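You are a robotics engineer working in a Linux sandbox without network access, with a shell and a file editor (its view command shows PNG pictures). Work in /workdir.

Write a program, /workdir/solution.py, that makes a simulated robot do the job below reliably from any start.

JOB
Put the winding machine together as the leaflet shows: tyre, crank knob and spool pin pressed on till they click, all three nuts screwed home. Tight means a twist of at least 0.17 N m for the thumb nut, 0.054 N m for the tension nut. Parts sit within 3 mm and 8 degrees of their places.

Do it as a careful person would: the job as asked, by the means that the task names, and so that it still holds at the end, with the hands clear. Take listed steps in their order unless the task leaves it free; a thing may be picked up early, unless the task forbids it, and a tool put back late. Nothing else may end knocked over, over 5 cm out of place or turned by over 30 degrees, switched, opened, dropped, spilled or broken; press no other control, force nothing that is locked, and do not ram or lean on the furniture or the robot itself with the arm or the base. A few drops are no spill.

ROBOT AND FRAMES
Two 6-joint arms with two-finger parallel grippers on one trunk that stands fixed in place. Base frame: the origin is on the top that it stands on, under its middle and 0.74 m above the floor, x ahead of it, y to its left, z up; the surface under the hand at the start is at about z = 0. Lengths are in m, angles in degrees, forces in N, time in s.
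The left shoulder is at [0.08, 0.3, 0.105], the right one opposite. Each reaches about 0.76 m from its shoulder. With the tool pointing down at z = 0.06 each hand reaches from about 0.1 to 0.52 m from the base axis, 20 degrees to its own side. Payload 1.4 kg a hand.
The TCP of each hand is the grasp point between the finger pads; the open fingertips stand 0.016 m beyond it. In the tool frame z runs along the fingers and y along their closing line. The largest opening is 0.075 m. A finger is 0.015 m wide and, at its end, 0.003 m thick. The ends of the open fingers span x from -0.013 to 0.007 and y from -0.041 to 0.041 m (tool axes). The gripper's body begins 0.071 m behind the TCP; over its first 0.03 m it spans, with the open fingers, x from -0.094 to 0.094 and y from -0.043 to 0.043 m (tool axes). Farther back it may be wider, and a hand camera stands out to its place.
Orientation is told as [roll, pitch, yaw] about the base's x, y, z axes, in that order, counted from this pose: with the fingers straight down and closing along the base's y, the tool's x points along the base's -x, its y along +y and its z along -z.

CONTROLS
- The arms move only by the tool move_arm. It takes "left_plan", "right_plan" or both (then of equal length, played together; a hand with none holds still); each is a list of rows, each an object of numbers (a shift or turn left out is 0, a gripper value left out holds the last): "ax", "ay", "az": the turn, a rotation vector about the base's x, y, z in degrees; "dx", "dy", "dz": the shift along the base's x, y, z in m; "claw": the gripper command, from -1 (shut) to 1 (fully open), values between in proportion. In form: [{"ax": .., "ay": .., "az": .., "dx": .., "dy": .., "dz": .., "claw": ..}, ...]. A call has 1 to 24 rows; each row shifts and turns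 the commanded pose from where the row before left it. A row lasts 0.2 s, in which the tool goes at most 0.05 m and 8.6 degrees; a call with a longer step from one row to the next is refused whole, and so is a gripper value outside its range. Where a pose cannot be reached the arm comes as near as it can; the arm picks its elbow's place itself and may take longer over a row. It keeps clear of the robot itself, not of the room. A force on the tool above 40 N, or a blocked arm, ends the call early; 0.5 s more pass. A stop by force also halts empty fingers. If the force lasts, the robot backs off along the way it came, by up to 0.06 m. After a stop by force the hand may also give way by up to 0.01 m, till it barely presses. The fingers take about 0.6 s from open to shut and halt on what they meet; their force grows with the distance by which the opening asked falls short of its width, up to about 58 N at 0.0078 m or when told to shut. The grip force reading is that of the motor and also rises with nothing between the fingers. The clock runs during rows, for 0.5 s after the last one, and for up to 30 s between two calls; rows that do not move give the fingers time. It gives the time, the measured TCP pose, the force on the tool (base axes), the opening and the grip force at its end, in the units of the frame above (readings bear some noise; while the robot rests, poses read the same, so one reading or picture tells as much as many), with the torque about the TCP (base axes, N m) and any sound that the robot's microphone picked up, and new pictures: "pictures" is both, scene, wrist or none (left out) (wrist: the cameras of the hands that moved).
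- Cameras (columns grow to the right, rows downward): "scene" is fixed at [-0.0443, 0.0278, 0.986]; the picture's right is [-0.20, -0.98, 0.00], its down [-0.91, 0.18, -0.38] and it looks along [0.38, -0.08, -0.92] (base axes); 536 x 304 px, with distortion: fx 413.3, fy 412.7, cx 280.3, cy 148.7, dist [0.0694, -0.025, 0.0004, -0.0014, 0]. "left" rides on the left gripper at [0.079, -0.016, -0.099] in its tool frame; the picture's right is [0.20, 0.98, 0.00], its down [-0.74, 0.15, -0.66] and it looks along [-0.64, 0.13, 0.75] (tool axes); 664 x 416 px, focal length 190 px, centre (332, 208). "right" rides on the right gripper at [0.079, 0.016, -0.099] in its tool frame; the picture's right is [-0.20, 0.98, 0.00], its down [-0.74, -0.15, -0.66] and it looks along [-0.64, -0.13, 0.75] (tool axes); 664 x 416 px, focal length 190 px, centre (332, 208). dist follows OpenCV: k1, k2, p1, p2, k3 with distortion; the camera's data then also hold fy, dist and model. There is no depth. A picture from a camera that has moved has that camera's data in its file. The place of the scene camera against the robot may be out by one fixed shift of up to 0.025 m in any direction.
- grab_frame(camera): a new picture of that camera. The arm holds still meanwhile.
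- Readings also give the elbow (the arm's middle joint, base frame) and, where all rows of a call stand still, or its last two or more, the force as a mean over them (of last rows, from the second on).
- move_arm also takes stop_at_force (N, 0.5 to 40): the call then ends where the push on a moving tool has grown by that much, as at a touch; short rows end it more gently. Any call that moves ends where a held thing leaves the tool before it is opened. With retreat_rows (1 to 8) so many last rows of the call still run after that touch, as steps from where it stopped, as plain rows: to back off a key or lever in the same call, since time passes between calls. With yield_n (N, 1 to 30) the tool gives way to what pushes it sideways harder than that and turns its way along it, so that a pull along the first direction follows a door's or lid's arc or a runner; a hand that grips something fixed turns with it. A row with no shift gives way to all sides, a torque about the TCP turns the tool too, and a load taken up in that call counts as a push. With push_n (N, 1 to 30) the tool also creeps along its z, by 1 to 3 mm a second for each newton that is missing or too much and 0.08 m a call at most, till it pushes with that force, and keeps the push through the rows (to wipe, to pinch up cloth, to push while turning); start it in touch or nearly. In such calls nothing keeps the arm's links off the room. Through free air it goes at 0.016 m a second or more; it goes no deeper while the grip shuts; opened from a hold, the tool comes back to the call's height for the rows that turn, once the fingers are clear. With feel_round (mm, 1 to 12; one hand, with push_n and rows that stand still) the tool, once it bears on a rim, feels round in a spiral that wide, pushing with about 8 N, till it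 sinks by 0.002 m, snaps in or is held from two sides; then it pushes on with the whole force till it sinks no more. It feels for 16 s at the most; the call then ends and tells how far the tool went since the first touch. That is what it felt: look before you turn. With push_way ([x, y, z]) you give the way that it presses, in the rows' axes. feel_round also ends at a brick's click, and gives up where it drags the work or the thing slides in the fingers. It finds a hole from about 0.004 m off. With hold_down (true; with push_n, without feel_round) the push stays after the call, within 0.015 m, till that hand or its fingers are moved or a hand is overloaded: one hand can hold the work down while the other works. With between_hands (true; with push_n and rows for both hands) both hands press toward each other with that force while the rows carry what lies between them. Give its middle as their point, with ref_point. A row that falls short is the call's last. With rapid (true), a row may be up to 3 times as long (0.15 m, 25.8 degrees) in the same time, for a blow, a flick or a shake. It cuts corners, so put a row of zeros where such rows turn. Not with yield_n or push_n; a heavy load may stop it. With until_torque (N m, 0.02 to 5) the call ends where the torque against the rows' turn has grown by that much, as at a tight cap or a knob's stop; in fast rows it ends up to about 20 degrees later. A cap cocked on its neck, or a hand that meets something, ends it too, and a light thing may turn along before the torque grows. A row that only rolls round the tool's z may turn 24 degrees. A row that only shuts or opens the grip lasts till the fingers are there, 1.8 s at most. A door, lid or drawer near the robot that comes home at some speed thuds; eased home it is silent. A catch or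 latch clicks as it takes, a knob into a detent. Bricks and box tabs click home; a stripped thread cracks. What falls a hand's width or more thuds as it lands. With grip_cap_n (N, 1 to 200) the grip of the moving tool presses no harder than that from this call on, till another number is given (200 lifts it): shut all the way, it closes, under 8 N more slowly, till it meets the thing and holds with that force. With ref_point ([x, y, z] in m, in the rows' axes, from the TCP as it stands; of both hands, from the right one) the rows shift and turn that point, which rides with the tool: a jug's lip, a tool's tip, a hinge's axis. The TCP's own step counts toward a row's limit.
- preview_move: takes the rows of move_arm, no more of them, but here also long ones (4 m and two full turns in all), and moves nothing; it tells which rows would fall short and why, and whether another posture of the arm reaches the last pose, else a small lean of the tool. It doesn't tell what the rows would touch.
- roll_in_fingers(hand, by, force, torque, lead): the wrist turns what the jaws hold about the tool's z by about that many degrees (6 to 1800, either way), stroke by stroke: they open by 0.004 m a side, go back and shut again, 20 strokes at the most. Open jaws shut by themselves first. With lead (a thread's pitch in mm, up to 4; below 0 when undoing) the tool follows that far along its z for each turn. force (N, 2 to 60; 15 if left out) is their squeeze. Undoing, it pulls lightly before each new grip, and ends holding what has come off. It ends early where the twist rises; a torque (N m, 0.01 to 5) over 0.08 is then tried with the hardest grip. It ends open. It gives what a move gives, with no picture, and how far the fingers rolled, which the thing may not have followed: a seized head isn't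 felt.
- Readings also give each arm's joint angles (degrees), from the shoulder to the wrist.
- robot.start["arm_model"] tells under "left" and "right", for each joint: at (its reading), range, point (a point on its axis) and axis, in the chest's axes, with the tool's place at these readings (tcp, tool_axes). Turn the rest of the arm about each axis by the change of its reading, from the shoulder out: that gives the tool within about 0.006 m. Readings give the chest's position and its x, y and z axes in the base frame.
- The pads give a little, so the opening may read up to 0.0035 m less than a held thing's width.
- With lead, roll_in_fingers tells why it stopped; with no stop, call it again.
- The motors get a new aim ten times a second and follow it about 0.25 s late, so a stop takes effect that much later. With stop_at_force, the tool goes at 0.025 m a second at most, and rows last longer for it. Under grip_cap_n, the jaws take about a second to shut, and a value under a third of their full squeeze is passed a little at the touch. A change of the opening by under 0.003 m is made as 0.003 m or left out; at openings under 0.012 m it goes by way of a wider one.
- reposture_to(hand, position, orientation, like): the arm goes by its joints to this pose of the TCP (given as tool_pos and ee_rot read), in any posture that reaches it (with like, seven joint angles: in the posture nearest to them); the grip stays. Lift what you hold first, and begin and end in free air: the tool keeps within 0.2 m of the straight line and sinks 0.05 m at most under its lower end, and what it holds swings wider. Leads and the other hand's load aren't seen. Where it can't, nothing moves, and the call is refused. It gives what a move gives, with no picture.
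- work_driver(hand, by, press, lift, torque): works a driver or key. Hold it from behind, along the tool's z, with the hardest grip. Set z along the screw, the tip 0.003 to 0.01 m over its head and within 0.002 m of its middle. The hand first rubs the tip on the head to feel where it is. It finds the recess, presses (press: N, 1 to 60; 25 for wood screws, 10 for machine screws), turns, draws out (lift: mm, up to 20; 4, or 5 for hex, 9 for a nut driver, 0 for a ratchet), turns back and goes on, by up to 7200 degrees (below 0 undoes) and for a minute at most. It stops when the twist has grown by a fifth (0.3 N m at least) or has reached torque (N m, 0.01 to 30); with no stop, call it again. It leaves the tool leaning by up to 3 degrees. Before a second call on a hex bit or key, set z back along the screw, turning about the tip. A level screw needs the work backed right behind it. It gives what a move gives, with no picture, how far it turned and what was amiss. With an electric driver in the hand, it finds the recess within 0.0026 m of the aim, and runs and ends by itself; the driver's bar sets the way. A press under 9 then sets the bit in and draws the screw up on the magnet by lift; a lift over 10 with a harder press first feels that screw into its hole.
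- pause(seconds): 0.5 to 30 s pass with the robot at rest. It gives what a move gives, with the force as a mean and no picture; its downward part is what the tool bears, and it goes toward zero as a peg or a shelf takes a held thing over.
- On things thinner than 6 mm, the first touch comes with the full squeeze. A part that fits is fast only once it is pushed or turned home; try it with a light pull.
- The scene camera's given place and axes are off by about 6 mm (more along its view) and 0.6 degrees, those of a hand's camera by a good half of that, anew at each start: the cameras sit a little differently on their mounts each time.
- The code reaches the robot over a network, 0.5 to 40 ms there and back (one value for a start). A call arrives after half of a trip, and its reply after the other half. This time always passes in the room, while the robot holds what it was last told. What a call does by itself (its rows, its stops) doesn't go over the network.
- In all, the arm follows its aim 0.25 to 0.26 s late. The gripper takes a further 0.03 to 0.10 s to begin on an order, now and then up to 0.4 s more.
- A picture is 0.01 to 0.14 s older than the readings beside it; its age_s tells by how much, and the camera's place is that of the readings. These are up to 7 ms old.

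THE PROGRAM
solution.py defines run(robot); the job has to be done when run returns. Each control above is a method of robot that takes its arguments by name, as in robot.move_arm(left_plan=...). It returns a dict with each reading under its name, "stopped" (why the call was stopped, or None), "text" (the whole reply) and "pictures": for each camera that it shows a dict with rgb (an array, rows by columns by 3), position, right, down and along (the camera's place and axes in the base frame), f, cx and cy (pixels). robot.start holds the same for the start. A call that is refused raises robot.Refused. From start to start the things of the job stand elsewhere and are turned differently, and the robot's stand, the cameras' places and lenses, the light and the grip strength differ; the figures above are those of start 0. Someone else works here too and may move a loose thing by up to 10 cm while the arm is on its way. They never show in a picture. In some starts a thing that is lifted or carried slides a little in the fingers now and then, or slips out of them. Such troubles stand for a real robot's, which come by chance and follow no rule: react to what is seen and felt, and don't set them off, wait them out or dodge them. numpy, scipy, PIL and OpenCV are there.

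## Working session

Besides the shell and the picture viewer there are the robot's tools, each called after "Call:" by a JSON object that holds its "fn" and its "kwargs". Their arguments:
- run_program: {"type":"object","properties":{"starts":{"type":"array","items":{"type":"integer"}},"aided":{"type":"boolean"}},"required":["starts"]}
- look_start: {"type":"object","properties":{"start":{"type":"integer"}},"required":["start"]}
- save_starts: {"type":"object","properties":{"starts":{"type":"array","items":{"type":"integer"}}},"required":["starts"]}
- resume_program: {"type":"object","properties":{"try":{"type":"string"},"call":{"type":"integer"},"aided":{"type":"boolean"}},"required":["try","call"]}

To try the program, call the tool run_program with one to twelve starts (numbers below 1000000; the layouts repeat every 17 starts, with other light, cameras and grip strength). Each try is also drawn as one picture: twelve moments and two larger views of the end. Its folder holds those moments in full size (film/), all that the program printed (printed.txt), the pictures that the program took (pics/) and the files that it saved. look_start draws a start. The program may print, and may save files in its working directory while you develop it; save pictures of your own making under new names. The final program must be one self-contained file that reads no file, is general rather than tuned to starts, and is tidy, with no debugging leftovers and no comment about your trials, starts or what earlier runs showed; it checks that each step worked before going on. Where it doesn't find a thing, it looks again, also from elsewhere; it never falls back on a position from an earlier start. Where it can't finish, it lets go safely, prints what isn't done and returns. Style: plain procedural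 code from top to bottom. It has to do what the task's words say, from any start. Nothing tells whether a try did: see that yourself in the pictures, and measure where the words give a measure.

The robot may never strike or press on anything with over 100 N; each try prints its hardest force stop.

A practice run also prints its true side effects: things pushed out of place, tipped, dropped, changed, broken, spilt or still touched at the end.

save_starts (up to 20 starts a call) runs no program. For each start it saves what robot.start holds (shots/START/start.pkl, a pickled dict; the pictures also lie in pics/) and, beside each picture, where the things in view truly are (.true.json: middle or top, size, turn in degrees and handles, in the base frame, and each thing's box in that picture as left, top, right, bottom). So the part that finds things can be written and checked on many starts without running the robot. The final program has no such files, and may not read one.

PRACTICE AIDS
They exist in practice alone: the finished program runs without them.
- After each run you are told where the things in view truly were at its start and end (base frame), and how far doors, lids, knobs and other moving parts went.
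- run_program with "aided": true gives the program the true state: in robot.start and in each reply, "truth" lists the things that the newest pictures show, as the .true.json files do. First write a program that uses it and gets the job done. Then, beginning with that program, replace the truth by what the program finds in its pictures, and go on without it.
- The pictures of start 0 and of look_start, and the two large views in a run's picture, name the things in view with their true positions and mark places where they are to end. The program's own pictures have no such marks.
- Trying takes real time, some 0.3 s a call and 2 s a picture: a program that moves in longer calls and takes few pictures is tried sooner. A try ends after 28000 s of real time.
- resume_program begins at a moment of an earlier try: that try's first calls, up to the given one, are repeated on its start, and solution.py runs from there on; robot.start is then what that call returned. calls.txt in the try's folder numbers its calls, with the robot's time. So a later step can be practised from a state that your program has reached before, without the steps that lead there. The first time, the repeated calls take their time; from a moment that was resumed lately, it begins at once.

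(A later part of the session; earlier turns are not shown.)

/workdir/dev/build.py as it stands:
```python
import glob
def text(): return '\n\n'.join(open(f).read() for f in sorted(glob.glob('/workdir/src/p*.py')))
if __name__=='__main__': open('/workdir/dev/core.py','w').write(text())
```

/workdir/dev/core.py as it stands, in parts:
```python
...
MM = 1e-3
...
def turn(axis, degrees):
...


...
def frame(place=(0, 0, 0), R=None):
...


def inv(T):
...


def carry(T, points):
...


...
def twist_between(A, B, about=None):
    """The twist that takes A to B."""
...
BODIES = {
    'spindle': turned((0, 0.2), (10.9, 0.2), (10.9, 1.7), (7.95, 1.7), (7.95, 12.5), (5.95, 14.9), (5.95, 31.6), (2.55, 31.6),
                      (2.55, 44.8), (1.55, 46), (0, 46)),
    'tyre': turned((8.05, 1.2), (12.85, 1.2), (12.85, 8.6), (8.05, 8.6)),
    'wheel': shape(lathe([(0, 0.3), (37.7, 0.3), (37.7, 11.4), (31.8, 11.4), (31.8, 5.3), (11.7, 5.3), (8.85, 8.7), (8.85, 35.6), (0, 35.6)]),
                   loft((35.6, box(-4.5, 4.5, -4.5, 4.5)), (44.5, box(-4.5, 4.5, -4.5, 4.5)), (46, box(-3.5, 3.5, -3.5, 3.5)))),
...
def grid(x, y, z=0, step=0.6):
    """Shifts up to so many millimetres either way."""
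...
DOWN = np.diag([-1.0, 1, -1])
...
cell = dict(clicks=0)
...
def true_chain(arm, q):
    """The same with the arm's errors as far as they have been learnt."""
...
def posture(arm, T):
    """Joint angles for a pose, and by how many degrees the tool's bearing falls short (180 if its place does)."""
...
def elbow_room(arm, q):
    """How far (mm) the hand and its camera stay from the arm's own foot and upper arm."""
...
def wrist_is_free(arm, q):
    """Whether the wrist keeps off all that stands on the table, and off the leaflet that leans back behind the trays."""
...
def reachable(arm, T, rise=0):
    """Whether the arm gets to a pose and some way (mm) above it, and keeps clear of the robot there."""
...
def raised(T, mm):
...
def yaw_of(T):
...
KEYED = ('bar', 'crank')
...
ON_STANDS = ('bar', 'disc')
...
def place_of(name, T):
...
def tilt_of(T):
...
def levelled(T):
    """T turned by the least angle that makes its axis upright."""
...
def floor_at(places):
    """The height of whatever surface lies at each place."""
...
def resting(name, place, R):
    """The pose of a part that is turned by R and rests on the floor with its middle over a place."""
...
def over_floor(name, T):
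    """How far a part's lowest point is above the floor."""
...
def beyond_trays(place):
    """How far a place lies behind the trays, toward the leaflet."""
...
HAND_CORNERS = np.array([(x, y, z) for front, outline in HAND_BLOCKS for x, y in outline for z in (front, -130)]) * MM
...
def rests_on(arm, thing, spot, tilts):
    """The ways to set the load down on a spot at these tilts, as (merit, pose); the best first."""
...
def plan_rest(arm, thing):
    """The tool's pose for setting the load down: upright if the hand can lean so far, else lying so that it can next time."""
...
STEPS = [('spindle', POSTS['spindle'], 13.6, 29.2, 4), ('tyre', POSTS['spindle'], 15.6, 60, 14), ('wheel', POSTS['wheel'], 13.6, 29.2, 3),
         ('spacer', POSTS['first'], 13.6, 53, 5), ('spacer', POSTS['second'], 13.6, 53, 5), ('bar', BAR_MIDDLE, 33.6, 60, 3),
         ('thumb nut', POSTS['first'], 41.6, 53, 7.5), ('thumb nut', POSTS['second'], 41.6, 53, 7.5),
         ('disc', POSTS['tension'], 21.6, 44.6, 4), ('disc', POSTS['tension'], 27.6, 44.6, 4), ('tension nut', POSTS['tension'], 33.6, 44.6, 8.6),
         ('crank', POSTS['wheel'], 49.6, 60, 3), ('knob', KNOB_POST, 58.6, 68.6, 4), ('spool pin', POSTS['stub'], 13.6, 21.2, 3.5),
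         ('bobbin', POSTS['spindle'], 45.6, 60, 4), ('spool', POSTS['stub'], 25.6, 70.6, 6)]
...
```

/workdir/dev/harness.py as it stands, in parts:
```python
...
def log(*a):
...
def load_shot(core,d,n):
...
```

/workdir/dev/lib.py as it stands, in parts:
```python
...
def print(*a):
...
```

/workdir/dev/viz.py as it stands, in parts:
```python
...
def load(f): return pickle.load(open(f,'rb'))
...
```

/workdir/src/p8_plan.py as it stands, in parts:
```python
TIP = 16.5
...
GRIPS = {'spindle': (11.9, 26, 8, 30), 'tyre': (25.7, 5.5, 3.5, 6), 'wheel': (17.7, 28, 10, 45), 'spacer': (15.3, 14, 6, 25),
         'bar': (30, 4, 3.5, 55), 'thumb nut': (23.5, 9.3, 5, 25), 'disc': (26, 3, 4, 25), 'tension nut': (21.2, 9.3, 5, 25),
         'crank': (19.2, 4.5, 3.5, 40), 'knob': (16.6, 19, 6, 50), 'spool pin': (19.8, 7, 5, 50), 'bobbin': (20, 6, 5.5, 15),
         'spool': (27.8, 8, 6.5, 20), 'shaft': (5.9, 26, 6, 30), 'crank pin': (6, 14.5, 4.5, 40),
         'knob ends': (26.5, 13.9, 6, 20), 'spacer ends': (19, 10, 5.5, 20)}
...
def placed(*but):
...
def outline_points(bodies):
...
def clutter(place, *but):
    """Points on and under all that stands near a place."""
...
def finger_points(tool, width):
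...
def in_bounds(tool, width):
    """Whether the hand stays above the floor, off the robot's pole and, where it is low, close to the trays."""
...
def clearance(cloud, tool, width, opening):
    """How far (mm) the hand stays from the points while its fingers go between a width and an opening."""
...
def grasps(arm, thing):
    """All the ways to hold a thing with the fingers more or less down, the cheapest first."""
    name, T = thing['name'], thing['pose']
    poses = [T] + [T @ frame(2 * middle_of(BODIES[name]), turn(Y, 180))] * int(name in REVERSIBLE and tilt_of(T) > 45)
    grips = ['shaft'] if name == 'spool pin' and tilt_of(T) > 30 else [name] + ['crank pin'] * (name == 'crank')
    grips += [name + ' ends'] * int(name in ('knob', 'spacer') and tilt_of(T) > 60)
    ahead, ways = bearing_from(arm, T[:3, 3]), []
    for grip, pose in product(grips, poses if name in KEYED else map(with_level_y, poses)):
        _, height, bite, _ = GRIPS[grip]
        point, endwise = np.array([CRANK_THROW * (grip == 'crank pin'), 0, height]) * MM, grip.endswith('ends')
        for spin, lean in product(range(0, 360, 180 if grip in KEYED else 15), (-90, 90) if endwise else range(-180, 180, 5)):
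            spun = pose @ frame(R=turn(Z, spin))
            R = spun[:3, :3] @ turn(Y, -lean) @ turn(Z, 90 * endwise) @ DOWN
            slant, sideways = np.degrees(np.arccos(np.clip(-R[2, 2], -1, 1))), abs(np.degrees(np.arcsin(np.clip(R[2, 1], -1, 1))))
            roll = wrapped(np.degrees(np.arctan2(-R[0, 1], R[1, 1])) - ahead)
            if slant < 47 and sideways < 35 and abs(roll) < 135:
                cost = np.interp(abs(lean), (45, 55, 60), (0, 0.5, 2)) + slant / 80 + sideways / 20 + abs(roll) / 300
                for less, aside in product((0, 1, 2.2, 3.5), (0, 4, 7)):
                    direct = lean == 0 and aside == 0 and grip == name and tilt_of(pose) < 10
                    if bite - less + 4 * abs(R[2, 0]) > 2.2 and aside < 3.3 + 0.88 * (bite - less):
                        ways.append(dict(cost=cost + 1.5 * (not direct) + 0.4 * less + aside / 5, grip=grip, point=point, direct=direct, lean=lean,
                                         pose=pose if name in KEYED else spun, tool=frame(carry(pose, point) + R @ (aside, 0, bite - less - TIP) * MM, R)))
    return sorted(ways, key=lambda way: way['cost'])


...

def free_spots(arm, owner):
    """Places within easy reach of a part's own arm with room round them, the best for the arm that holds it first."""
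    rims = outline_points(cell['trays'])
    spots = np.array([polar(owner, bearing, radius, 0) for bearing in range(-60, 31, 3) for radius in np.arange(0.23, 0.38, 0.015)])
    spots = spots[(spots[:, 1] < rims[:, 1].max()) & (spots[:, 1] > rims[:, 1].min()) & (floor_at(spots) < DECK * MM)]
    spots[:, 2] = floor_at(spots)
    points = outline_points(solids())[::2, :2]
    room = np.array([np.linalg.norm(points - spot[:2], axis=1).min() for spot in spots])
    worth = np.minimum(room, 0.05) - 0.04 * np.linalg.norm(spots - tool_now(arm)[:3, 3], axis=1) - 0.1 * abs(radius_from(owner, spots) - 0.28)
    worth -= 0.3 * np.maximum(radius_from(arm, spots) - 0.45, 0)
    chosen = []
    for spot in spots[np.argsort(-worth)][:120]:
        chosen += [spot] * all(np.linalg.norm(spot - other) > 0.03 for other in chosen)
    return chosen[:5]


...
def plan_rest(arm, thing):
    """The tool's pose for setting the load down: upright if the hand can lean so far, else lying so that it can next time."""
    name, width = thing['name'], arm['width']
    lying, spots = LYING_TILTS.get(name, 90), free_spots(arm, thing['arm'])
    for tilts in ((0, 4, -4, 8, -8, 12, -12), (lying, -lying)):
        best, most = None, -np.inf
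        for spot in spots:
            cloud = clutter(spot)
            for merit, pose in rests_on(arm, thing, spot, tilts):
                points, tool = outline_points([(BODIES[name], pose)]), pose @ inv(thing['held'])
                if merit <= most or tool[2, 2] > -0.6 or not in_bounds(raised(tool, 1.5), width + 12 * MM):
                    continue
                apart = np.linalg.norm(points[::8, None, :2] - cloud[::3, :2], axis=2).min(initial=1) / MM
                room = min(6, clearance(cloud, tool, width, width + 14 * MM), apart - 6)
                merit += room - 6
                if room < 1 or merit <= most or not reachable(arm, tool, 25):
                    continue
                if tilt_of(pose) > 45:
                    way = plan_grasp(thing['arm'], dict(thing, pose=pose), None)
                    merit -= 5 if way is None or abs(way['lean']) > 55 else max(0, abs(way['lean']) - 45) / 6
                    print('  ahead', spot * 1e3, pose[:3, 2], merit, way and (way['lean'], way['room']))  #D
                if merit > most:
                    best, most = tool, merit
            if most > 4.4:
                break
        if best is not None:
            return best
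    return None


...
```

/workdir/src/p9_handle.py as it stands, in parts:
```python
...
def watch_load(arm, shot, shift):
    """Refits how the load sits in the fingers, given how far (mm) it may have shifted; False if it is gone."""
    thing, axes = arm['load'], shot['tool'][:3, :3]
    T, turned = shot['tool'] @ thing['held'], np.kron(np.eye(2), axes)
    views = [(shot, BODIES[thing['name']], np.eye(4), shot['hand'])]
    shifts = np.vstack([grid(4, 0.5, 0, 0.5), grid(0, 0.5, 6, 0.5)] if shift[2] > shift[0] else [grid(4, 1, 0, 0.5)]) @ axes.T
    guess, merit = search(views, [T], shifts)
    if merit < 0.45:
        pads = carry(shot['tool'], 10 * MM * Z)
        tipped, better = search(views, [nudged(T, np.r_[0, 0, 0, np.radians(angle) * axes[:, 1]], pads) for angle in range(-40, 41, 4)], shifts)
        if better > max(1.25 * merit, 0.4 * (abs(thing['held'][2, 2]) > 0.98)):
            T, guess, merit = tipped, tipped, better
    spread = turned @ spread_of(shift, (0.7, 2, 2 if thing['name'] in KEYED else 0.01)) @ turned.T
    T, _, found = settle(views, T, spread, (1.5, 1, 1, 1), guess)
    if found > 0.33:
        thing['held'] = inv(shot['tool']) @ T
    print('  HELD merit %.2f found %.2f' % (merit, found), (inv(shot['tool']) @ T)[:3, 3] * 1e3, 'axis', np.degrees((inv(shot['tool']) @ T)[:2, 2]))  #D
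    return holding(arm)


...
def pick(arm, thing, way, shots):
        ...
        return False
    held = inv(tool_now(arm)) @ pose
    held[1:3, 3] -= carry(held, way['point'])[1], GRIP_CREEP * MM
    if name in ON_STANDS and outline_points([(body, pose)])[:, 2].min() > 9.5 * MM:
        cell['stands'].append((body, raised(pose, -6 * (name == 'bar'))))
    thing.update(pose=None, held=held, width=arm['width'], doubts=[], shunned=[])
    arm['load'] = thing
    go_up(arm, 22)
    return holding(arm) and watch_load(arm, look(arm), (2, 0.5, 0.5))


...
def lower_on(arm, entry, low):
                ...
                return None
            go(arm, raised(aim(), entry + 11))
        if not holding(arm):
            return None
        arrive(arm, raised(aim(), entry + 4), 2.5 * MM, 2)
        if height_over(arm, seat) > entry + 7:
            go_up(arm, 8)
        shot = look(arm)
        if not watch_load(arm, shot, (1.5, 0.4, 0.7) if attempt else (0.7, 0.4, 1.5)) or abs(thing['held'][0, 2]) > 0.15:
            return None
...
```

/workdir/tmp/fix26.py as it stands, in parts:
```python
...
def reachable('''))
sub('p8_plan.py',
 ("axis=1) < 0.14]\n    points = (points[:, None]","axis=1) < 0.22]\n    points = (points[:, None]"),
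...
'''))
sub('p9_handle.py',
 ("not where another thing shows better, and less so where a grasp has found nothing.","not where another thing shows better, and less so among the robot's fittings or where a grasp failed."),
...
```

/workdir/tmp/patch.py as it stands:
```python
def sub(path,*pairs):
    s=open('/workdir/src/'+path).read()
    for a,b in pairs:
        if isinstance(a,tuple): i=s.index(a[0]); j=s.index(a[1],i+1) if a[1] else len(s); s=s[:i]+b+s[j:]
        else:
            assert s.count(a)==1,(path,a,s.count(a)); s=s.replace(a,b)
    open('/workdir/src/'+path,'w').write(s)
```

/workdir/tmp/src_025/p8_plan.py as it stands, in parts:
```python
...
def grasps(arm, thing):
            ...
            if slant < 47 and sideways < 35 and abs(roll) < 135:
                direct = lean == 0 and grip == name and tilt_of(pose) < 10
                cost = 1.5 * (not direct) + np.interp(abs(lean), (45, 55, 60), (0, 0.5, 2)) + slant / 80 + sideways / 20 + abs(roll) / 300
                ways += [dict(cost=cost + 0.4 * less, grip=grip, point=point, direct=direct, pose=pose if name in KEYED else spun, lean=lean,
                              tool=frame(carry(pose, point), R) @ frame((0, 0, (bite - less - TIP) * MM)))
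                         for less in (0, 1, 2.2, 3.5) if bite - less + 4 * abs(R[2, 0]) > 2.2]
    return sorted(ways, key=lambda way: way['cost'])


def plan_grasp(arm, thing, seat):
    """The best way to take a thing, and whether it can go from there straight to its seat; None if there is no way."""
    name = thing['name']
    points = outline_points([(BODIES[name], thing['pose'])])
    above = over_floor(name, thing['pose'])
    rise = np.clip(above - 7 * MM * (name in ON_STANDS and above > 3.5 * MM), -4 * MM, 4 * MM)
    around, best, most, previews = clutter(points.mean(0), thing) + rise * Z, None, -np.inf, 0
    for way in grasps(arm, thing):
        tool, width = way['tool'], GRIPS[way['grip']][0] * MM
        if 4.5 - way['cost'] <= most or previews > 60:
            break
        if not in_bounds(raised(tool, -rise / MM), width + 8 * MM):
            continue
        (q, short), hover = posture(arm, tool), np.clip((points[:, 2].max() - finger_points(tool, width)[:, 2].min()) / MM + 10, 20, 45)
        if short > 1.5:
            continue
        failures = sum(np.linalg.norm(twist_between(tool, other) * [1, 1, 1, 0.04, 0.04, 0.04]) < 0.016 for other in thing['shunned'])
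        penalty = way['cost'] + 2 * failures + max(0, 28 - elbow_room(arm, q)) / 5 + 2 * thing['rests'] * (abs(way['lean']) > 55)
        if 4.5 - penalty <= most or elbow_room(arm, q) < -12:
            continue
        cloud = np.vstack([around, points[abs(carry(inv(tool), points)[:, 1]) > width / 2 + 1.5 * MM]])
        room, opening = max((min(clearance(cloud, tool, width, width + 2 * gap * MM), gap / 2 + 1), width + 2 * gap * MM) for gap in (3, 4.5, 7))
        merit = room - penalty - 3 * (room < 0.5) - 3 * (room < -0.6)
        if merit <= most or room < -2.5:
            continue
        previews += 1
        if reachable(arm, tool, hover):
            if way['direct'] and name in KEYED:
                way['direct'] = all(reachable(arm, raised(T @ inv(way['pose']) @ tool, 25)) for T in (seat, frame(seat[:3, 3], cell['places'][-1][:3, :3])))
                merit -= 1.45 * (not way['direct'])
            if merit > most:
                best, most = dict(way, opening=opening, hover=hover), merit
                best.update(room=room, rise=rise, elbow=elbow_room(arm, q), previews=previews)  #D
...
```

View /workdir/tmp/a.png

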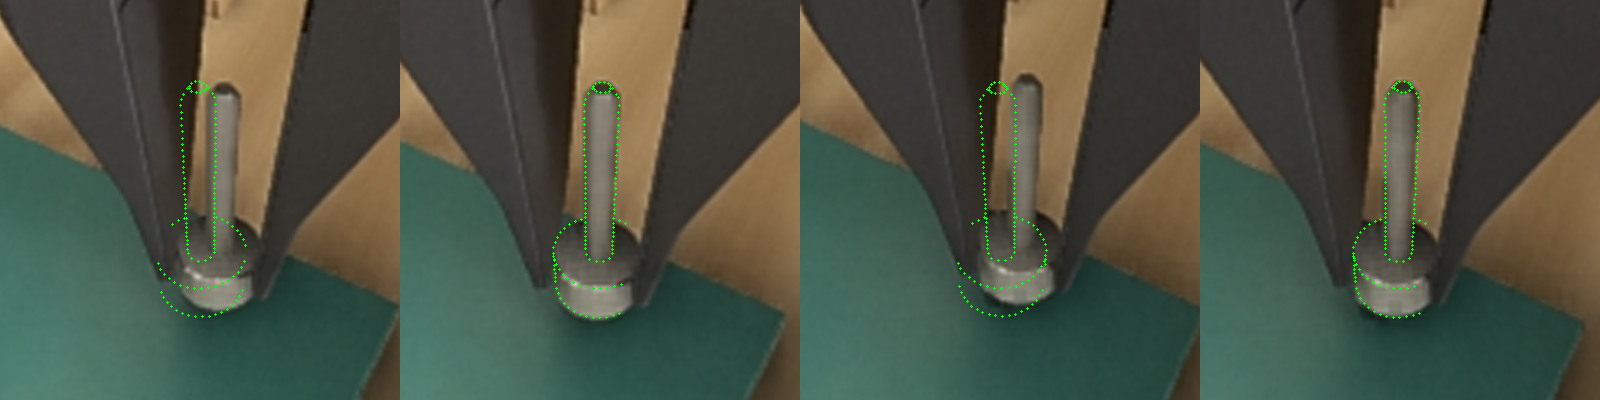

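```bash
cd /workdir; cat > tmp/fix27.py <<'EOF'
import sys; sys.path.insert(0,'/workdir/tmp')
from patch import sub
sub('p8_plan.py',
 (("                cost = np.interp(abs(lean)","def free_spots"),'''                direct = lean == 0 and grip == name and tilt_of(pose) < 10
                cost = 1.5 * (not direct) + np.interp(abs(lean), (45, 55, 60), (0, 0.5, 2)) + slant / 80 + sideways / 20 + abs(roll) / 300
                ways.append(dict(cost=cost, grip=grip, point=point, direct=direct, pose=pose if name in KEYED else spun, lean=lean,
                                 tool=frame(carry(pose, point), R) @ frame((0, 0, (bite - TIP) * MM))))
    return sorted(ways, key=lambda way: way['cost'])


def roomiest(way, cloud, rise, least):
    """A grasp with the opening, depth and place on the pads that give the fingers most room; None if its merit is under the least."""
    (width, _, bite, _), best = GRIPS[way['grip']], None
    for aside, less in product((0, 4, 7), (0, 1, 2.2, 3.5)):
        tool, cost = way['tool'] @ frame(np.array([aside, 0, -less]) * MM), 0.4 * less + aside / 5 + 1.5 * (aside > 0 and way['direct'])
        on_pads = bite - less + 4 * abs(tool[2, 0]) > 2.2 and aside < 3.3 + 0.88 * (bite - less)
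        if 4.5 - cost > least and on_pads and in_bounds(raised(tool, -rise / MM), (width + 8) * MM):
            room, gap = max((min(clearance(cloud, tool, width * MM, (width + 2 * gap) * MM), gap / 2 + 1), gap) for gap in (3, 4.5, 7))
            merit = room - cost - 3 * (room < 0.5) - 3 * (room < -0.6)
            if merit > least and room > -2.5:
                best, least = dict(way, tool=tool, opening=(width + 2 * gap) * MM, direct=way['direct'] and not aside, merit=merit), merit
                best.update(room=room, aside=aside, less=less)  #D
            if room < -8:
                break
    return best


def plan_grasp(arm, thing, seat, worst=-np.inf):
    """The best way to take a thing, and whether it can go from there straight to its seat; None if there is no way."""
    name = thing['name']
    points = outline_points([(BODIES[name], thing['pose'])])
    above = over_floor(name, thing['pose'])
    rise = np.clip(above - 7 * MM * (name in ON_STANDS and above > 3.5 * MM), -4 * MM, 4 * MM)
    around, best, most, previews = clutter(points.mean(0), thing) + rise * Z, None, worst, 0
    for way in grasps(arm, thing):
        tool, width = way['tool'], GRIPS[way['grip']][0] * MM
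        if 4.5 - way['cost'] <= most or previews > 30:
            break
        if not in_bounds(raised(tool, 3.5 - rise / MM), width + 8 * MM):
            continue
        q, short = posture(arm, tool)
        failures = sum(np.linalg.norm(twist_between(tool, other) * [1, 1, 1, 0.04, 0.04, 0.04]) < 0.016 for other in thing['shunned'])
        penalty = way['cost'] + 2 * failures + max(0, 28 - elbow_room(arm, q)) / 5 + 2 * thing['rests'] * (abs(way['lean']) > 55)
        if short > 1.5 or elbow_room(arm, q) < -12:
            continue
        way = roomiest(way, np.vstack([around, points[abs(carry(inv(tool), points)[:, 1]) > width / 2 + 1.5 * MM]]), rise, most + penalty)
        if way is None:
            continue
        tool, merit, previews = way['tool'], way['merit'] - penalty, previews + 1
        way['hover'] = np.clip((points[:, 2].max() - finger_points(tool, width)[:, 2].min()) / MM + 10, 20, 45)
        if reachable(arm, tool, way['hover']):
            if way['direct'] and name in KEYED:
                way['direct'] = all(reachable(arm, raised(T @ inv(way['pose']) @ tool, 25)) for T in (seat, frame(seat[:3, 3], cell['places'][-1][:3, :3])))
                merit -= 1.45 * (not way['direct'])
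            if merit > most:
                best, most = way, merit
                best.update(rise=rise, elbow=elbow_room(arm, q), previews=previews)  #D
    return best


'''),
 ("dict(thing, pose=pose), None)","dict(thing, pose=pose), None, 0)"))
sub('p9_handle.py',
 ("[grid(4, 0.5, 0, 0.5), grid(0, 0.5, 6, 0.5)] if shift[2] > shift[0] else [grid(4, 1, 0, 0.5)]","[grid(4, shift[1], 0, 0.5), grid(0, shift[1], 6, 0.5)] if shift[2] > shift[0] else [grid(4, shift[1], 0, 0.5)]"),
 ("(2, 0.5, 0.5))","(2, 2.5, 0.5))"),("(1.5, 0.4, 0.7) if attempt else (0.7, 0.4, 1.5)","(1.5, 2, 0.7) if attempt else (0.7, 1, 1.5)"))
EOF
python tmp/fix27.py; python dev/build.py; grep -n "def grid" -A6 src/*.py
cat > tmp/w3.py <<'EOF'
exec(open('/workdir/tmp/v4.py').read().split("if __name__")[0])
import re
core.print=lambda *a:None
out=[]
for s in (0,1,2,4,6,9,10,11,13,14,15,16):
    run='025_start%d'%s; row=[]; first=False
    for l in open('runs/%s/log.txt'%run):
        if l.startswith('  shot'): n=int(l.split()[1])
        if l.startswith('PICK'): name=l.split(' merit')[0][5:]; first=True
        if 'HELD' in l:
            v=[float(x) for x in re.findall(r'-?\d+\.\d*',l)]
            if first and name not in KEYED and abs(v[5])<5:
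                sh=load_shot(core,'runs/'+run,n); held=frame(np.array([v[2],0,v[4]])*MM,DOWN)
                A=dict(load=dict(name=name,held=held,width=0.01),width=0.01); watch_load(A,sh,(2,2.5,0.5)); h=A['load']['held'][:3,3]*1e3
                row.append((sh['side'],'%s %.1f>%.1f%s'%(name[:3]+name[-1],v[3],h[1],' dx%.1f'%(h[0]-v[2]) if abs(h[0]-v[2])>.8 else '')))
            first=False
    for side in('left','right'): print(s,side[0],', '.join(r[1] for r in row if r[0]==side))
EOF
python tmp/w3.py
```

```text
src/p3_see.py:81:def grid(x, y, z=0, step=0.6):
src/p3_see.py-82-    """Shifts up to so many millimetres either way."""
src/p3_see.py-83-    ticks = [np.arange(-round(reach / step), round(reach / step) + 1) * step * MM for reach in (x, y, z)]
src/p3_see.py-84-    return np.stack(np.meshgrid(*ticks), -1).reshape(-1, 3)
src/p3_see.py-85-
src/p3_see.py-86-
src/p3_see.py-87-def search(views, poses, shifts):
0 l spie -0.5>-0.5, tyre -0.1>-0.1, disc -0.1>-0.1, disc -0.1>-0.1, tent -0.3>-0.2, knob -0.5>-0.6, spon -0.4>-0.5, bobn -0.1>-0.1, spol -0.1>-0.1
0 r whel 0.3>0.3, spar 0.4>0.5, spar 0.6>0.6, thut 0.6>0.6, thut 0.6>0.6
1 l spie -1.0>-2.2, tyre -1.5>-2.0, disc -1.3>-2.0, disc -1.0>-2.0, tent -1.6>-2.0, knob -0.8>-2.4, spon -1.1>-2.5 dx3.9, spon -1.4>-2.5 dx3.8, bobn -1.1>-2.3 dx-1.1, spol -1.0>-2.6 dx-1.2
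1 r whel 0.0>0.0, spar 0.2>0.2, spar 0.1>0.2, thut 0.0>0.0, thut 0.2>0.2
2 l spie 0.1>0.1, tyre 0.1>0.2, disc -0.1>-0.1, disc 0.0>0.0, tent 0.1>0.1, knob -0.1>-0.2, knob -0.0>-0.0, spon 0.4>0.4
2 r whel -0.1>-0.2, spar -10.5>0.0, spar -0.0>-0.1, spar 0.0>-0.0, thut -0.1>-0.1, thut 0.0>-0.0
4 l spie -0.3>-0.2, tyre -0.1>-0.1, disc -0.3>-0.4, disc -0.9>-1.0, tent -0.3>-0.3, knob -0.6>-0.7, spon -0.7>-0.9
4 r whel -0.0>0.0, spar 0.4>0.3, spar 0.6>0.8, thut 0.4>0.4, thut 0.3>0.3, thut 0.3>0.3
6 l spie -0.7>-0.7, tyre -0.4>-0.4, disc -0.7>-0.8, disc -0.7>-0.8, tent -0.4>-0.6, knob -0.9>-0.9, spon -0.9>-1.0, bobn -0.7>-0.7, spol -0.7>-0.8
6 r whel -0.1>-0.0, spar 0.2>0.2, spar 0.2>0.2, thut 0.1>0.1, thut 0.2>0.2
9 l spie -0.1>-0.1, tyre -0.1>-0.1, disc -0.1>-0.1, disc 0.2>0.2, tent -0.2>-0.0, knob -0.3>-0.4, spon -0.1>-0.1, spon -0.0>-0.0, spon -0.2>-0.2, bobn 0.0>-0.0, spol -0.3>-0.2
9 r whel 0.4>0.4, spar 0.4>0.4, spar 0.3>0.3, thut 0.5>0.5, thut 0.5>0.5
10 l spie -0.1>-0.1, tyre 0.3>0.3, disc -0.1>-0.2, disc -0.5>-0.6, tent 0.0>-0.1, knob -0.5>-0.5, spon -0.5>-0.5, spon -0.4>-0.4, bobn 0.0>0.0, spol -0.1>-0.1
10 r whel 0.5>0.4, spar 0.6>0.6, spar 0.3>0.3, thut 0.5>0.5, thut 0.5>0.6, thut 0.5>0.6
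11 l spie 0.1>0.1, tyre 0.4>0.5, disc 0.1>0.2, disc 0.2>0.7, disc 0.2>0.2, tent 0.5>0.5, knob -0.1>-0.1, spon 0.3>0.4, spon 0.1>0.2, bobn 0.6>0.7, spol 0.2>0.3
11 r whel -0.6>-0.6, spar -0.4>-0.4, spar 9.5>0.0, spar -0.3>-0.4, thut -0.5>-0.5, thut -0.5>-0.5
13 l spie -1.2>-1.3, tyre -1.1>-1.1, disc -1.1>-1.4, disc -0.9>-1.2, tent -1.0>-1.3
13 r whel -0.2>-0.2, spar 0.0>0.0, spar 0.2>0.2, thut -0.1>-0.1, thut 0.0>0.0
14 l spie -0.2>-0.3, tyre 0.2>0.2, disc -0.1>-0.1, disc 0.1>0.1, tent -0.1>-0.1, knob -0.2>-0.3, spon -0.9>-1.0, bobn 0.0>0.1, spol -0.6>-0.5
14 r whel 0.4>0.3, spar 0.3>0.4, spar 0.3>0.3, thut 0.5>0.6, thut 0.5>0.5
15 l spie -1.3>-1.4, tyre -1.3>-1.5, disc -1.0>-1.5, disc -1.1>-1.4, tent -1.0>-1.9, knob -14.7>0.0, knob -1.1>-1.8, spon -1.3>-1.4, bobn -0.9>-1.5, spol -1.1>-1.5
15 r whel 0.1>0.1, spar 0.1>0.0, spar 0.2>0.2, thut 0.1>0.1, thut 0.2>0.2
16 l spie 0.0>0.0, tyre 0.3>0.4, disc 0.2>0.2, disc 0.3>0.4, tent 0.1>0.2, knob -0.0>-0.0, spon 0.0>0.1, bobn 0.1>0.4 dx-1.0, spol 0.3>0.4
16 r whel -0.1>-0.2, spar -0.0>-0.0, spar -0.1>-0.2, thut -0.0>-0.0, thut 0.1>-0.0
```

```bash
cd /workdir; cat > tmp/w4.py <<'EOF'
import sys,glob
exec(open('/workdir/tmp/v4.py').read().split("if __name__")[0])
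if sys.argv[1]=='old': exec('\n\n'.join(open(f).read() for f in sorted(glob.glob('/workdir/tmp/src_025/p*.py'))),core.__dict__); globals().update(core.__dict__)
core.print=lambda *a:None
import builtins; print=builtins.print
class R:
    n=0
    def preview_move(s,**k): R.n+=1; return {}
for s in (0,1,2,4,6,9,10,11,13,14,15,16):
    fs=sorted(glob.glob('runs/025_start%d/before*.pkl'%s),key=lambda x:int(x.split('before')[1][:-4])); row=[]; t0=time.process_time(); R.n=0
    for k,f in enumerate(fs):
        cell.update(pickle.load(open(f,'rb'))); cell['robot']=R(); name=STEPS[k][0]
        t=min([t for t in cell['things'] if t['name']==name and not t['fitted']],key=lambda t:t['pose'] is None)
        if t['pose'] is None: continue
        A=t['arm']; seq=[]
        for i in range(5):
            w=core.plan_grasp(A,t,cell['places'][-1]@frame(np.r_[STEPS[k][1],STEPS[k][2]]*MM))
            if w is None: seq.append('None'); break
            seq.append('%d%s%s'%(w['lean'],'(%.1f)'%w['room'] if w['room']<1 else '','a%d'%w['aside'] if w.get('aside') else ''))
            if w['direct']: break
            t.update(held=inv(w['tool'])@w['pose'],pose=None); t['rests']+=1; A['width']=GRIPS[w['grip']][0]*MM; T=core.plan_rest(A,t)
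            if T is None: seq.append('norest'); break
            P=T@t['held']; t['pose']=resting(name,place_of(name,P)*[1,1,0],levelled(P)[:3,:3]) if tilt_of(P)<20 else P
        if seq!=['0']: row.append(name[:3]+name[-1]+' '+'>'.join(seq))
    print(s,'cpu %.0f prev %d'%(time.process_time()-t0,R.n),'; '.join(row),flush=True)
EOF
(python tmp/w4.py old > tmp/w4old.txt 2>&1 &) ; timeout 200 python tmp/w4.py new > tmp/w4new.txt 2>&1; sleep 5; paste -d'\n' tmp/w4old.txt tmp/w4new.txt
```

```text
0 cpu 17 prev 171 spar -85>-50>0; knob 50>0; spon 100>-55>0
0 cpu 9 prev 103 spar -85>-50>0; knob 50>0; spon 100>-55>0
1 cpu 14 prev 114 spie -35>0; thut 30>0; knob 90>-45>0; spon 125(0.9)>55>0
1 cpu 12 prev 122 spie -40a4>0; thut 30>0; knob 90>-45>0; spon 125(0.9)>100>-55>0
2 cpu 4 prev 68 spar -90>-50>0; thut -30>0; knob -100>-45>0; spon -60>0
2 cpu 21 prev 210 spar -90>-50>0; thut -30>0; knob -100>-45>0; spon -65>-65>-65>-65>-65
4 cpu 8 prev 50 spar 45>0; thut -25>0; thut -25>0; knob 90>-45>0; spon -60>0
4 cpu 22 prev 164 spar 5a7>0; thut -25>0; thut -25>0; knob 90>-45>0; spon -65>-75a4>-75a4>-75a4>-75a4
6 cpu 42 prev 280 tyre -30>0; crak 0>0; knob 95>-50>0; spon 100>100>55>0
6 cpu 36 prev 294 tyre -30a4>0; crak 0>0; knob 95>-50>0; spon 100>100>100>100>100
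9 cpu 10 prev 65 tyre -10>0; crak 0>0; knob -115>-45>0; spon -55>0; bobn -35>0
9 cpu 8 prev 64 tyre -10>0; crak 0>0; knob -115>-45>0; spon -55>0; bobn -35a4>0; spol 5a4>0
10 cpu 14 prev 119 spie -35>0; thut -5>0; knob -45>0; spon 120(0.9)>-55>0
10 cpu 7 prev 88 spie -40a4>0; thut -5>0; knob -45>0; spon 120(0.9)>-55>0
11 cpu 21 prev 208 tyre -20>0; spar 90>-50>0; crak 0>0; knob -90>-45>0; spon 100>-55>0
11 cpu 12 prev 130 tyre -20>0; spar 90>-50>0; crak 0>0; knob -90>-45>0; spon 100>-55>0
13 cpu 2 prev 21 knob 50(-1.6)>0
13 cpu 3 prev 22 knob -55(-1.6)>0
14 cpu 4 prev 58 crak -35>0; knob -90>-45>0; spon -55>0
14 cpu 3 prev 43 crak -35a4>0; knob -90>-45>0; spon -55>0
15 cpu 7 prev 65 spar 15>0; tent -10>0; crak 0>0; knob -90>-45>0; spon -65>0
15 cpu 6 prev 57 spar 15>0; tent -10>0; crak 0>0; knob -90>-45>0; spon -65>0

16 cpu 12 prev 107 spie -30>0; tyre -30a4>0; spar -20a7>0; knob -45>0; spon 100>55>0
```

```bash
cd /workdir; cat > tmp/w5.py <<'EOF'
exec(open('/workdir/tmp/v4.py').read().split("if __name__")[0])
core.print=lambda *a:None
import builtins; print=builtins.print
class R:
    def preview_move(s,**k): return {}
for s in (2,4,6):
    fs=sorted(glob.glob('runs/025_start%d/before*.pkl'%s),key=lambda x:int(x.split('before')[1][:-4]))
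    cell.update(pickle.load(open(fs[13],'rb'))); cell['robot']=R(); name='spool pin'
    t=[t for t in cell['things'] if t['name']==name][0]; A=t['arm']
    if s==6: t['pose']=resting(name,np.array([.3,.25,0]),turn(Z,-110)@turn(Y,99))
    print(s,place_of(name,t['pose'])*1e3,tilt_of(t['pose']),t['pose'][:3,2],'back',-beyond_trays(np.zeros(3)))
    pts=outline_points([(BODIES[name],t['pose'])]); cl=clutter(pts.mean(0),t)
    for w in grasps(A,t)[:7]:
        T=w['tool']; q,sh=posture(A,T); J=true_chain(A,q)[1][3:]; r=roomiest(w,cl,0,-9)
        print('  lean',w['lean'],'z',T[:3,2],'inb',in_bounds(T,0.014),in_bounds(raised(T,3.5),0.014),'corner %.1f'%((carry(T,HAND_CORNERS)[:,2]-floor_at(carry(T,HAND_CORNERS))).min()*1e3),'short %.0f'%sh,'wrist',wrist_is_free(A,q),[round(906*(0.03+.466*c[2]-beyond_trays(c))) for c in J],'elbow %.0f'%elbow_room(A,q),r and (round(r['room'],1),r['aside'],r['less']))
EOF
python tmp/w5.py
```

```text
2 [433.6 369.8  12.8] 99.0 [-0.7 -0.7 -0.2] back 0.4807441785147061
  lean -55 z [ 0.5  0.5 -0.7] inb False False corner -0.1 short 0 wrist True [262, 178, 172] elbow 192 None
  lean -55 z [ 0.6  0.3 -0.7] inb False False corner -11.8 short 0 wrist True [292, 210, 193] elbow 180 None
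  lean -55 z [ 0.3  0.6 -0.7] inb False False corner -5.8 short 0 wrist True [221, 140, 146] elbow 204 None
  lean -100 z [-0. -0. -1.] inb True True corner 80.1 short 0 wrist True [149, 84, 104] elbow 164 (3.2, 0, 0)
  lean -95 z [ 0.  0. -1.] inb True True corner 78.2 short 0 wrist True [165, 96, 113] elbow 176 (3.2, 0, 0)
  lean -105 z [-0.1 -0.1 -1. ] inb True True corner 78.9 short 0 wrist True [132, 71, 94] elbow 149 (3.2, 0, 0)
  lean -90 z [ 0.1  0.1 -1. ] inb True True corner 72.9 short 0 wrist True [180, 108, 122] elbow 185 (np.float64(4.1), 0, 0)
4 [406.2 295.3  13.2] 99.0 [-0.7  0.7 -0.2] back 0.4918171726135011
  lean -55 z [ 0.5 -0.5 -0.7] inb False False corner 0.2 short 0 wrist True [287, 206, 205] elbow 148 None
  lean -55 z [ 0.6 -0.4 -0.7] inb False False corner -11.4 short 0 wrist True [324, 241, 227] elbow 135 None
  lean -55 z [ 0.3 -0.7 -0.7] inb False False corner -11.4 short 0 wrist True [239, 167, 178] elbow 163 None
  lean -100 z [-0.  0. -1.] inb True True corner 80.4 short 0 wrist True [185, 119, 140] elbow 143 (4.5, 0, 0)
  lean -95 z [ 0.  -0.1 -1. ] inb True True corner 78.5 short 0 wrist True [200, 131, 149] elbow 149 (4.5, 0, 0)
  lean -105 z [-0.1  0.1 -1. ] inb True True corner 79.2 short 0 wrist True [169, 107, 131] elbow 136 (4.5, 0, 0)
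  lean -90 z [ 0.1 -0.1 -1. ] inb True True corner 73.2 short 0 wrist True [214, 142, 158] elbow 154 (4.5, 0, 0)
6 [300.  250.   13.1] 99.0 [-0.3 -0.9 -0.2] back 0.4711924612159659
  lean -55 z [ 0.2  0.7 -0.7] inb True True corner 6.2 short 0 wrist True [302, 249, 264] elbow 115 None
  lean 55 z [ 0.2  0.7 -0.7] inb False True corner 6.2 short 0 wrist True [288, 246, 258] elbow 117 None
  lean -55 z [ 0.4  0.6 -0.7] inb False False corner -5.5 short 0 wrist True [351, 288, 293] elbow 104 None
  lean -55 z [ 0.   0.7 -0.7] inb False False corner -5.5 short 0 wrist True [246, 207, 230] elbow 129 None
  lean 55 z [ 0.   0.7 -0.7] inb False False corner -5.5 short 0 wrist True [247, 216, 236] elbow 129 None
  lean 55 z [ 0.4  0.6 -0.7] inb False False corner -5.5 short 0 wrist False [323, 274, 276] elbow 100 None
  lean -100 z [-0. -0. -1.] inb True True corner 78.9 short 0 wrist True [278, 211, 232] elbow 122 (4.5, 0, 0)
```

```bash
cd /workdir; cat > tmp/fix28.py <<'EOF'
import sys; sys.path.insert(0,'/workdir/tmp')
from patch import sub
sub('p8_plan.py',
 ("(45, 55, 60), (0, 0.5, 2))","(45, 55, 60, 65), (0, 0.5, 1.1, 2))"),
 ("2 * thing['rests'] * (abs(way['lean']) > 55)","2 * thing['rests'] * (abs(way['lean']) > 60)"),
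 ("abs(way['lean']) > 55 else max(0, abs(way['lean']) - 45) / 6","abs(way['lean']) > 60 else max(0, abs(way['lean']) + 45 - lying) / 6"),
 ("None, 0)","None, 0.9)"))
EOF
python tmp/fix28.py; python dev/build.py; timeout 200 python tmp/w4.py new; grep -h "^REST" runs/025_start*/log.txt | sed -E 's/.*float64\(([0-9]+)\.([0-9]).*array\((.*)\)\)/\1.\2/' | awk '{printf "%.0f\n",$1}' | sort -n | uniq -c
```

```text
0 cpu 3 prev 53 spar -60>0; knob 50>0; spon 100>-55>0
1 cpu 5 prev 80 spie -40a4>0; thut 30>0; knob 90>-45>0; spon 125(0.9)>60>0
2 cpu 6 prev 96 spar -90>-50>0; thut -30>0; knob -100>-45>0; spon -65>-60>0
4 cpu 6 prev 40 spar 5a7>0; thut -25>0; thut -25>0; knob 90>-45>0; spon -60>0
6 cpu 7 prev 114 tyre -30a4>0; crak 0>0; knob 95>-50>0; spon 100>60>0
9 cpu 8 prev 64 tyre -10>0; crak 0>0; knob -115>-45>0; spon -55>0; bobn -35a4>0; spol 5a4>0
10 cpu 5 prev 77 spie -40a4>0; thut -5>0; knob -45>0; spon 120(0.9)>-55>0
11 cpu 5 prev 67 tyre -20>0; spar -60>0; crak 0>0; knob -90>-45>0; spon -60>0
13 cpu 3 prev 22 knob -55(-1.6)>0
14 cpu 3 prev 44 crak -35a4>0; knob -90>-45>0; spon -55>0
15 cpu 6 prev 56 spar 15>0; tent -10>0; crak 0>0; knob -90>-45>0; spon -65>0
16 cpu 26 prev 307 spie -30>0; tyre -30a4>0; spar -20a7>0; knob -45>0; spon 100>100>100>100>100
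     12 0
      2 1
      8 2
      8 3
     20 4
      7 8
      4 12
      7 89
      3 90
     16 99
```

```bash
cd /workdir; cat > tmp/fix29.py <<'EOF'
import sys; sys.path.insert(0,'/workdir/tmp')
from patch import sub
sub('p8_plan.py',("0.4 * less + aside / 5 + 1.5 * (aside > 0 and way['direct'])","0.4 * less + (2.5 + aside / 5) * (aside > 0)"))
EOF
python tmp/fix29.py; python dev/build.py; cat > tmp/w6.py <<'EOF'
exec(open('/workdir/tmp/v4.py').read().split("if __name__")[0])
class R:
    def preview_move(s,**k): return {}
fs=sorted(glob.glob('runs/025_start16/before*.pkl'),key=lambda x:int(x.split('before')[1][:-4]))
cell.update(pickle.load(open(fs[13],'rb'))); cell['robot']=R(); name='spool pin'
t=[t for t in cell['things'] if t['name']==name][0]; A=t['arm']; t['pose']=None; t['rests']=1
print([(o['name'],(o['pose'][:3,3]*1e3).round()) for o in placed() if not o['fitted']],[(T[:3,3]*1e3).round() for b,T in cell['trays']+cell['stands']],cell['places'][-1][:3,3],outline_points(cell['trays']).max(0))
for spot in free_spots(A,A):
    row=[]
    for yaw in range(-180,180,30):
        P=resting(name,spot,turn(Z,yaw)@turn(Y,99)); u=dict(t,pose=P); pts=outline_points([(BODIES[name],P)]); cl=clutter(pts.mean(0),t); r=''
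        for w in grasps(A,u):
            if abs(w['lean'])==60 and abs(w['tool'][2,1])<.05:
                T=w['tool']; q,sh=posture(A,T); ro=roomiest(w,cl,0,-9)
                r+='B' if not in_bounds(raised(T,3.5),.014) else 'S' if sh>1.5 else 'E' if elbow_room(A,q)<10 else 'C' if ro is None else 'W' if not wrist_is_free(A,q) else 'A' if posture(A,raised(T,30))[1]>7 else str(int(ro['room']))
        row.append('%d:%s'%(yaw,r))
    print((spot*1e3).round(),' '.join(row))
EOF
python tmp/w6.py
```

```text
[('bobbin', array([282., 319.,   6.])), ('spool', array([435., 326.,   6.]))] [array([ 342., -249.,    0.]), array([357., 255.,   0.]), array([ 428., -253.,    7.]), array([362., 261.,  13.]), array([359., 322.,  12.])] [0.2 0.  0. ] [0.5 0.4 0. ]
[303. 207.   6.] -180:4 -150:00 -120:CC -90:1S -60:4 -30:S 0:S 30:4S 60:CS 90:00 120:0 150:4
[331. 103.   0.] -180:B -150:BB -120:BB -90:BB -60:S -30:S 0:S 30:CS 60:42 90:42 120:C 150:B
[297. 236.   6.] -180:4 -150:0 -120:22 -90:4S -60:4S -30:S 0:S 30:WS 60:1S 90:44 120:0 150:4
[366. 101.   0.] -180:B -150:BB -120:BB -90:SS -60:S -30:S 0:S 30:SS 60:32 90:44 120:4 150:C
[336. 210.   6.] -180:4 -150:-1 -120:04 -90:4S -60:SS -30:S 0:S 30:SS 60:CS 90:-1-1 120:C 150:0
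```

```bash
cd /workdir; cat > tmp/w7.py <<'EOF'
exec(open('/workdir/tmp/v4.py').read().split("if __name__")[0])
class R:
    def preview_move(s,**k): return {}
fs=sorted(glob.glob('runs/025_start16/before*.pkl'),key=lambda x:int(x.split('before')[1][:-4]))
cell.update(pickle.load(open(fs[13],'rb'))); cell['robot']=R(); name='spool pin'
t=[t for t in cell['things'] if t['name']==name][0]; A=t['arm']
w=plan_grasp(A,t,None); print(w['lean'],w['tool'][:3,:3],t['pose'][:3,2])
t.update(held=inv(w['tool'])@w['pose'],pose=None); t['rests']+=1; A['width']=0.0059
T=plan_rest(A,t)
for spot in free_spots(A,A)[:3]:
    row=[]
    for m,P in rests_on(A,t,spot,(99,-99)):
        T=P@inv(t['held'])
        if T[2,2]<-0.6: row.append('%d:%s'%(yaw_of(P[:,[2]]),'B' if not in_bounds(raised(T,1.5),.018) else 'S' if posture(A,T)[1]>1.5 else 'W' if not wrist_is_free(A,posture(A,T)[0]) else 'A' if not reachable(A,T,25) else 'ok'))
    print(spot*1e3,' '.join(row))
EOF
python tmp/w7.py | cut -c1-200 | tail -32
```

```text
  ahead [331. 103.   0.] [ 1.  -0.1 -0.2] -0.1132179163862519 None
  ahead [331. 103.   0.] [ 0.8 -0.6 -0.2] -0.1926130043570824 None
  ahead [296.7 236.5   6. ] [-0.7 -0.7 -0.2] 0.6963065021785413 None
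  ahead [296.7 236.5   6. ] [-0.3  1.  -0.2] 0.6963065021785413 None
  ahead [296.7 236.5   6. ] [-0.3 -1.  -0.2] 0.40000000000000036 None
  ahead [296.7 236.5   6. ] [ 0.3  1.  -0.2] 0.40000000000000036 None
  ahead [296.7 236.5   6. ] [ 0.3 -1.  -0.2] 0.10369349782145854 None
  ahead [296.7 236.5   6. ] [ 0.7  0.7 -0.2] 0.10369349782145854 None
  ahead [296.7 236.5   6. ] [ 0.7 -0.7 -0.2] -0.1132179163862519 None
  ahead [296.7 236.5   6. ] [ 1.   0.3 -0.2] -0.1132179163862519 None
  ahead [296.7 236.5   6. ] [ 1.  -0.3 -0.2] -0.1926130043570824 None
  ahead [366.1 101.1   0. ] [-0.9 -0.4 -0.2] 0.6963065021785413 None
  ahead [366.1 101.1   0. ] [ 0.1  1.  -0.2] 0.6963065021785413 None
  ahead [366.1 101.1   0. ] [-0.5 -0.8 -0.2] 0.40000000000000036 None
  ahead [366.1 101.1   0. ] [ 0.5  0.8 -0.2] 0.40000000000000036 None
  ahead [366.1 101.1   0. ] [-0.1 -1.  -0.2] 0.10369349782145854 None
  ahead [366.1 101.1   0. ] [ 0.9  0.4 -0.2] 0.10369349782145854 None
  ahead [366.1 101.1   0. ] [ 0.4 -0.9 -0.2] -0.1132179163862519 None
  ahead [366.1 101.1   0. ] [ 1.  -0.1 -0.2] -0.1132179163862519 None
  ahead [366.1 101.1   0. ] [ 0.8 -0.5 -0.2] -0.1926130043570824 None
  ahead [335.8 210.3   6. ] [-0.7 -0.7 -0.2] 0.6963065021785413 None
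  ahead [335.8 210.3   6. ] [-0.2  1.  -0.2] 0.6963065021785413 None
  ahead [335.8 210.3   6. ] [-0.3 -0.9 -0.2] 0.40000000000000036 None
  ahead [335.8 210.3   6. ] [ 0.3  0.9 -0.2] 0.40000000000000036 None
  ahead [335.8 210.3   6. ] [ 0.2 -1.  -0.2] 0.10369349782145854 None
  ahead [335.8 210.3   6. ] [ 0.7  0.7 -0.2] 0.10369349782145854 None
  ahead [335.8 210.3   6. ] [ 0.7 -0.7 -0.2] -0.1132179163862519 None
  ahead [335.8 210.3   6. ] [ 1.   0.2 -0.2] -0.1132179163862519 None
  ahead [335.8 210.3   6. ] [ 0.9 -0.3 -0.2] -0.1926130043570824 None
[302.7 206.7   6. ] 159:S -171:S 129:S -141:ok 99:ok -111:ok 69:ok -81:ok 39:ok -51:ok 8:ok -21:ok
[331. 103.   0.] 144:S 174:S 114:S -156:ok 84:ok -126:ok 54:ok -96:ok 24:ok -66:ok -6:ok -36:ok
[296.7 236.5   6. ] 165:S -165:S 135:S -135:ok 105:ok -105:ok 75:ok -75:ok 45:ok -45:ok 15:ok -14:ok
```

```bash
cd /workdir; cat > tmp/fix30.py <<'EOF'
import sys; sys.path.insert(0,'/workdir/tmp')
from patch import sub
sub('p8_plan.py',(" + 2 * thing['rests'] * (abs(way['lean']) > 60)",""),
 ("cost = 1.5 * (not direct) + np.interp(abs(lean), (45, 55, 60, 65), (0, 0.5, 1.1, 2)) + slant / 80 + sideways / 20 + abs(roll) / 300",
  "cost = np.interp(abs(lean), (45, 55, 60, 65), (0, 0.5, 1.1, 2 + 2 * thing['rests']))\n                cost += 1.5 * (not direct) + slant / 80 + sideways / 20 + abs(roll) / 300"),
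 ("None, 0.9)","None, -0.9)"),
 ("5 if way is None or abs(way['lean']) > 60 else","5 if way is None else"))
EOF
python tmp/fix30.py; python dev/build.py; timeout 200 python tmp/w4.py new
```

```text
0 cpu 3 prev 51 spar -60>0; knob 50>0; spon 100>-60>0
1 cpu 6 prev 81 spie -35>0; thut 30>0; knob 90>-45>0; spon 125(0.9)>60>0
2 cpu 5 prev 83 spar -90>-50>0; thut -30>0; knob -100>-45>0; spon -65>-60>0
4 cpu 6 prev 42 spar 45>0; thut -25>0; thut -25>0; knob 90>-45>0; spon -60>0
6 cpu 6 prev 83 tyre -30>0; crak 0>0; knob 95>-50>0; spon 100>-60>0
9 cpu 7 prev 61 tyre -10>0; crak 0>0; knob -115>-45>0; spon -55>0; bobn -35>0
10 cpu 5 prev 77 spie -35>0; thut -5>0; knob -45>0; spon 120(0.9)>-55>0
11 cpu 5 prev 67 tyre -20>0; spar -60>0; crak 0>0; knob -90>-45>0; spon -60>0
13 cpu 3 prev 22 knob -55(-1.6)>0
14 cpu 3 prev 46 crak -35>0; knob -90>-45>0; spon -55>0
15 cpu 5 prev 58 spar 15>0; tent -10>0; crak 0>0; knob -90>-45>0; spon -65>0
16 cpu 8 prev 80 spie -30>0; tyre -30>0; spar -20a7>0; knob -45>0; spon 100>-60>0
```

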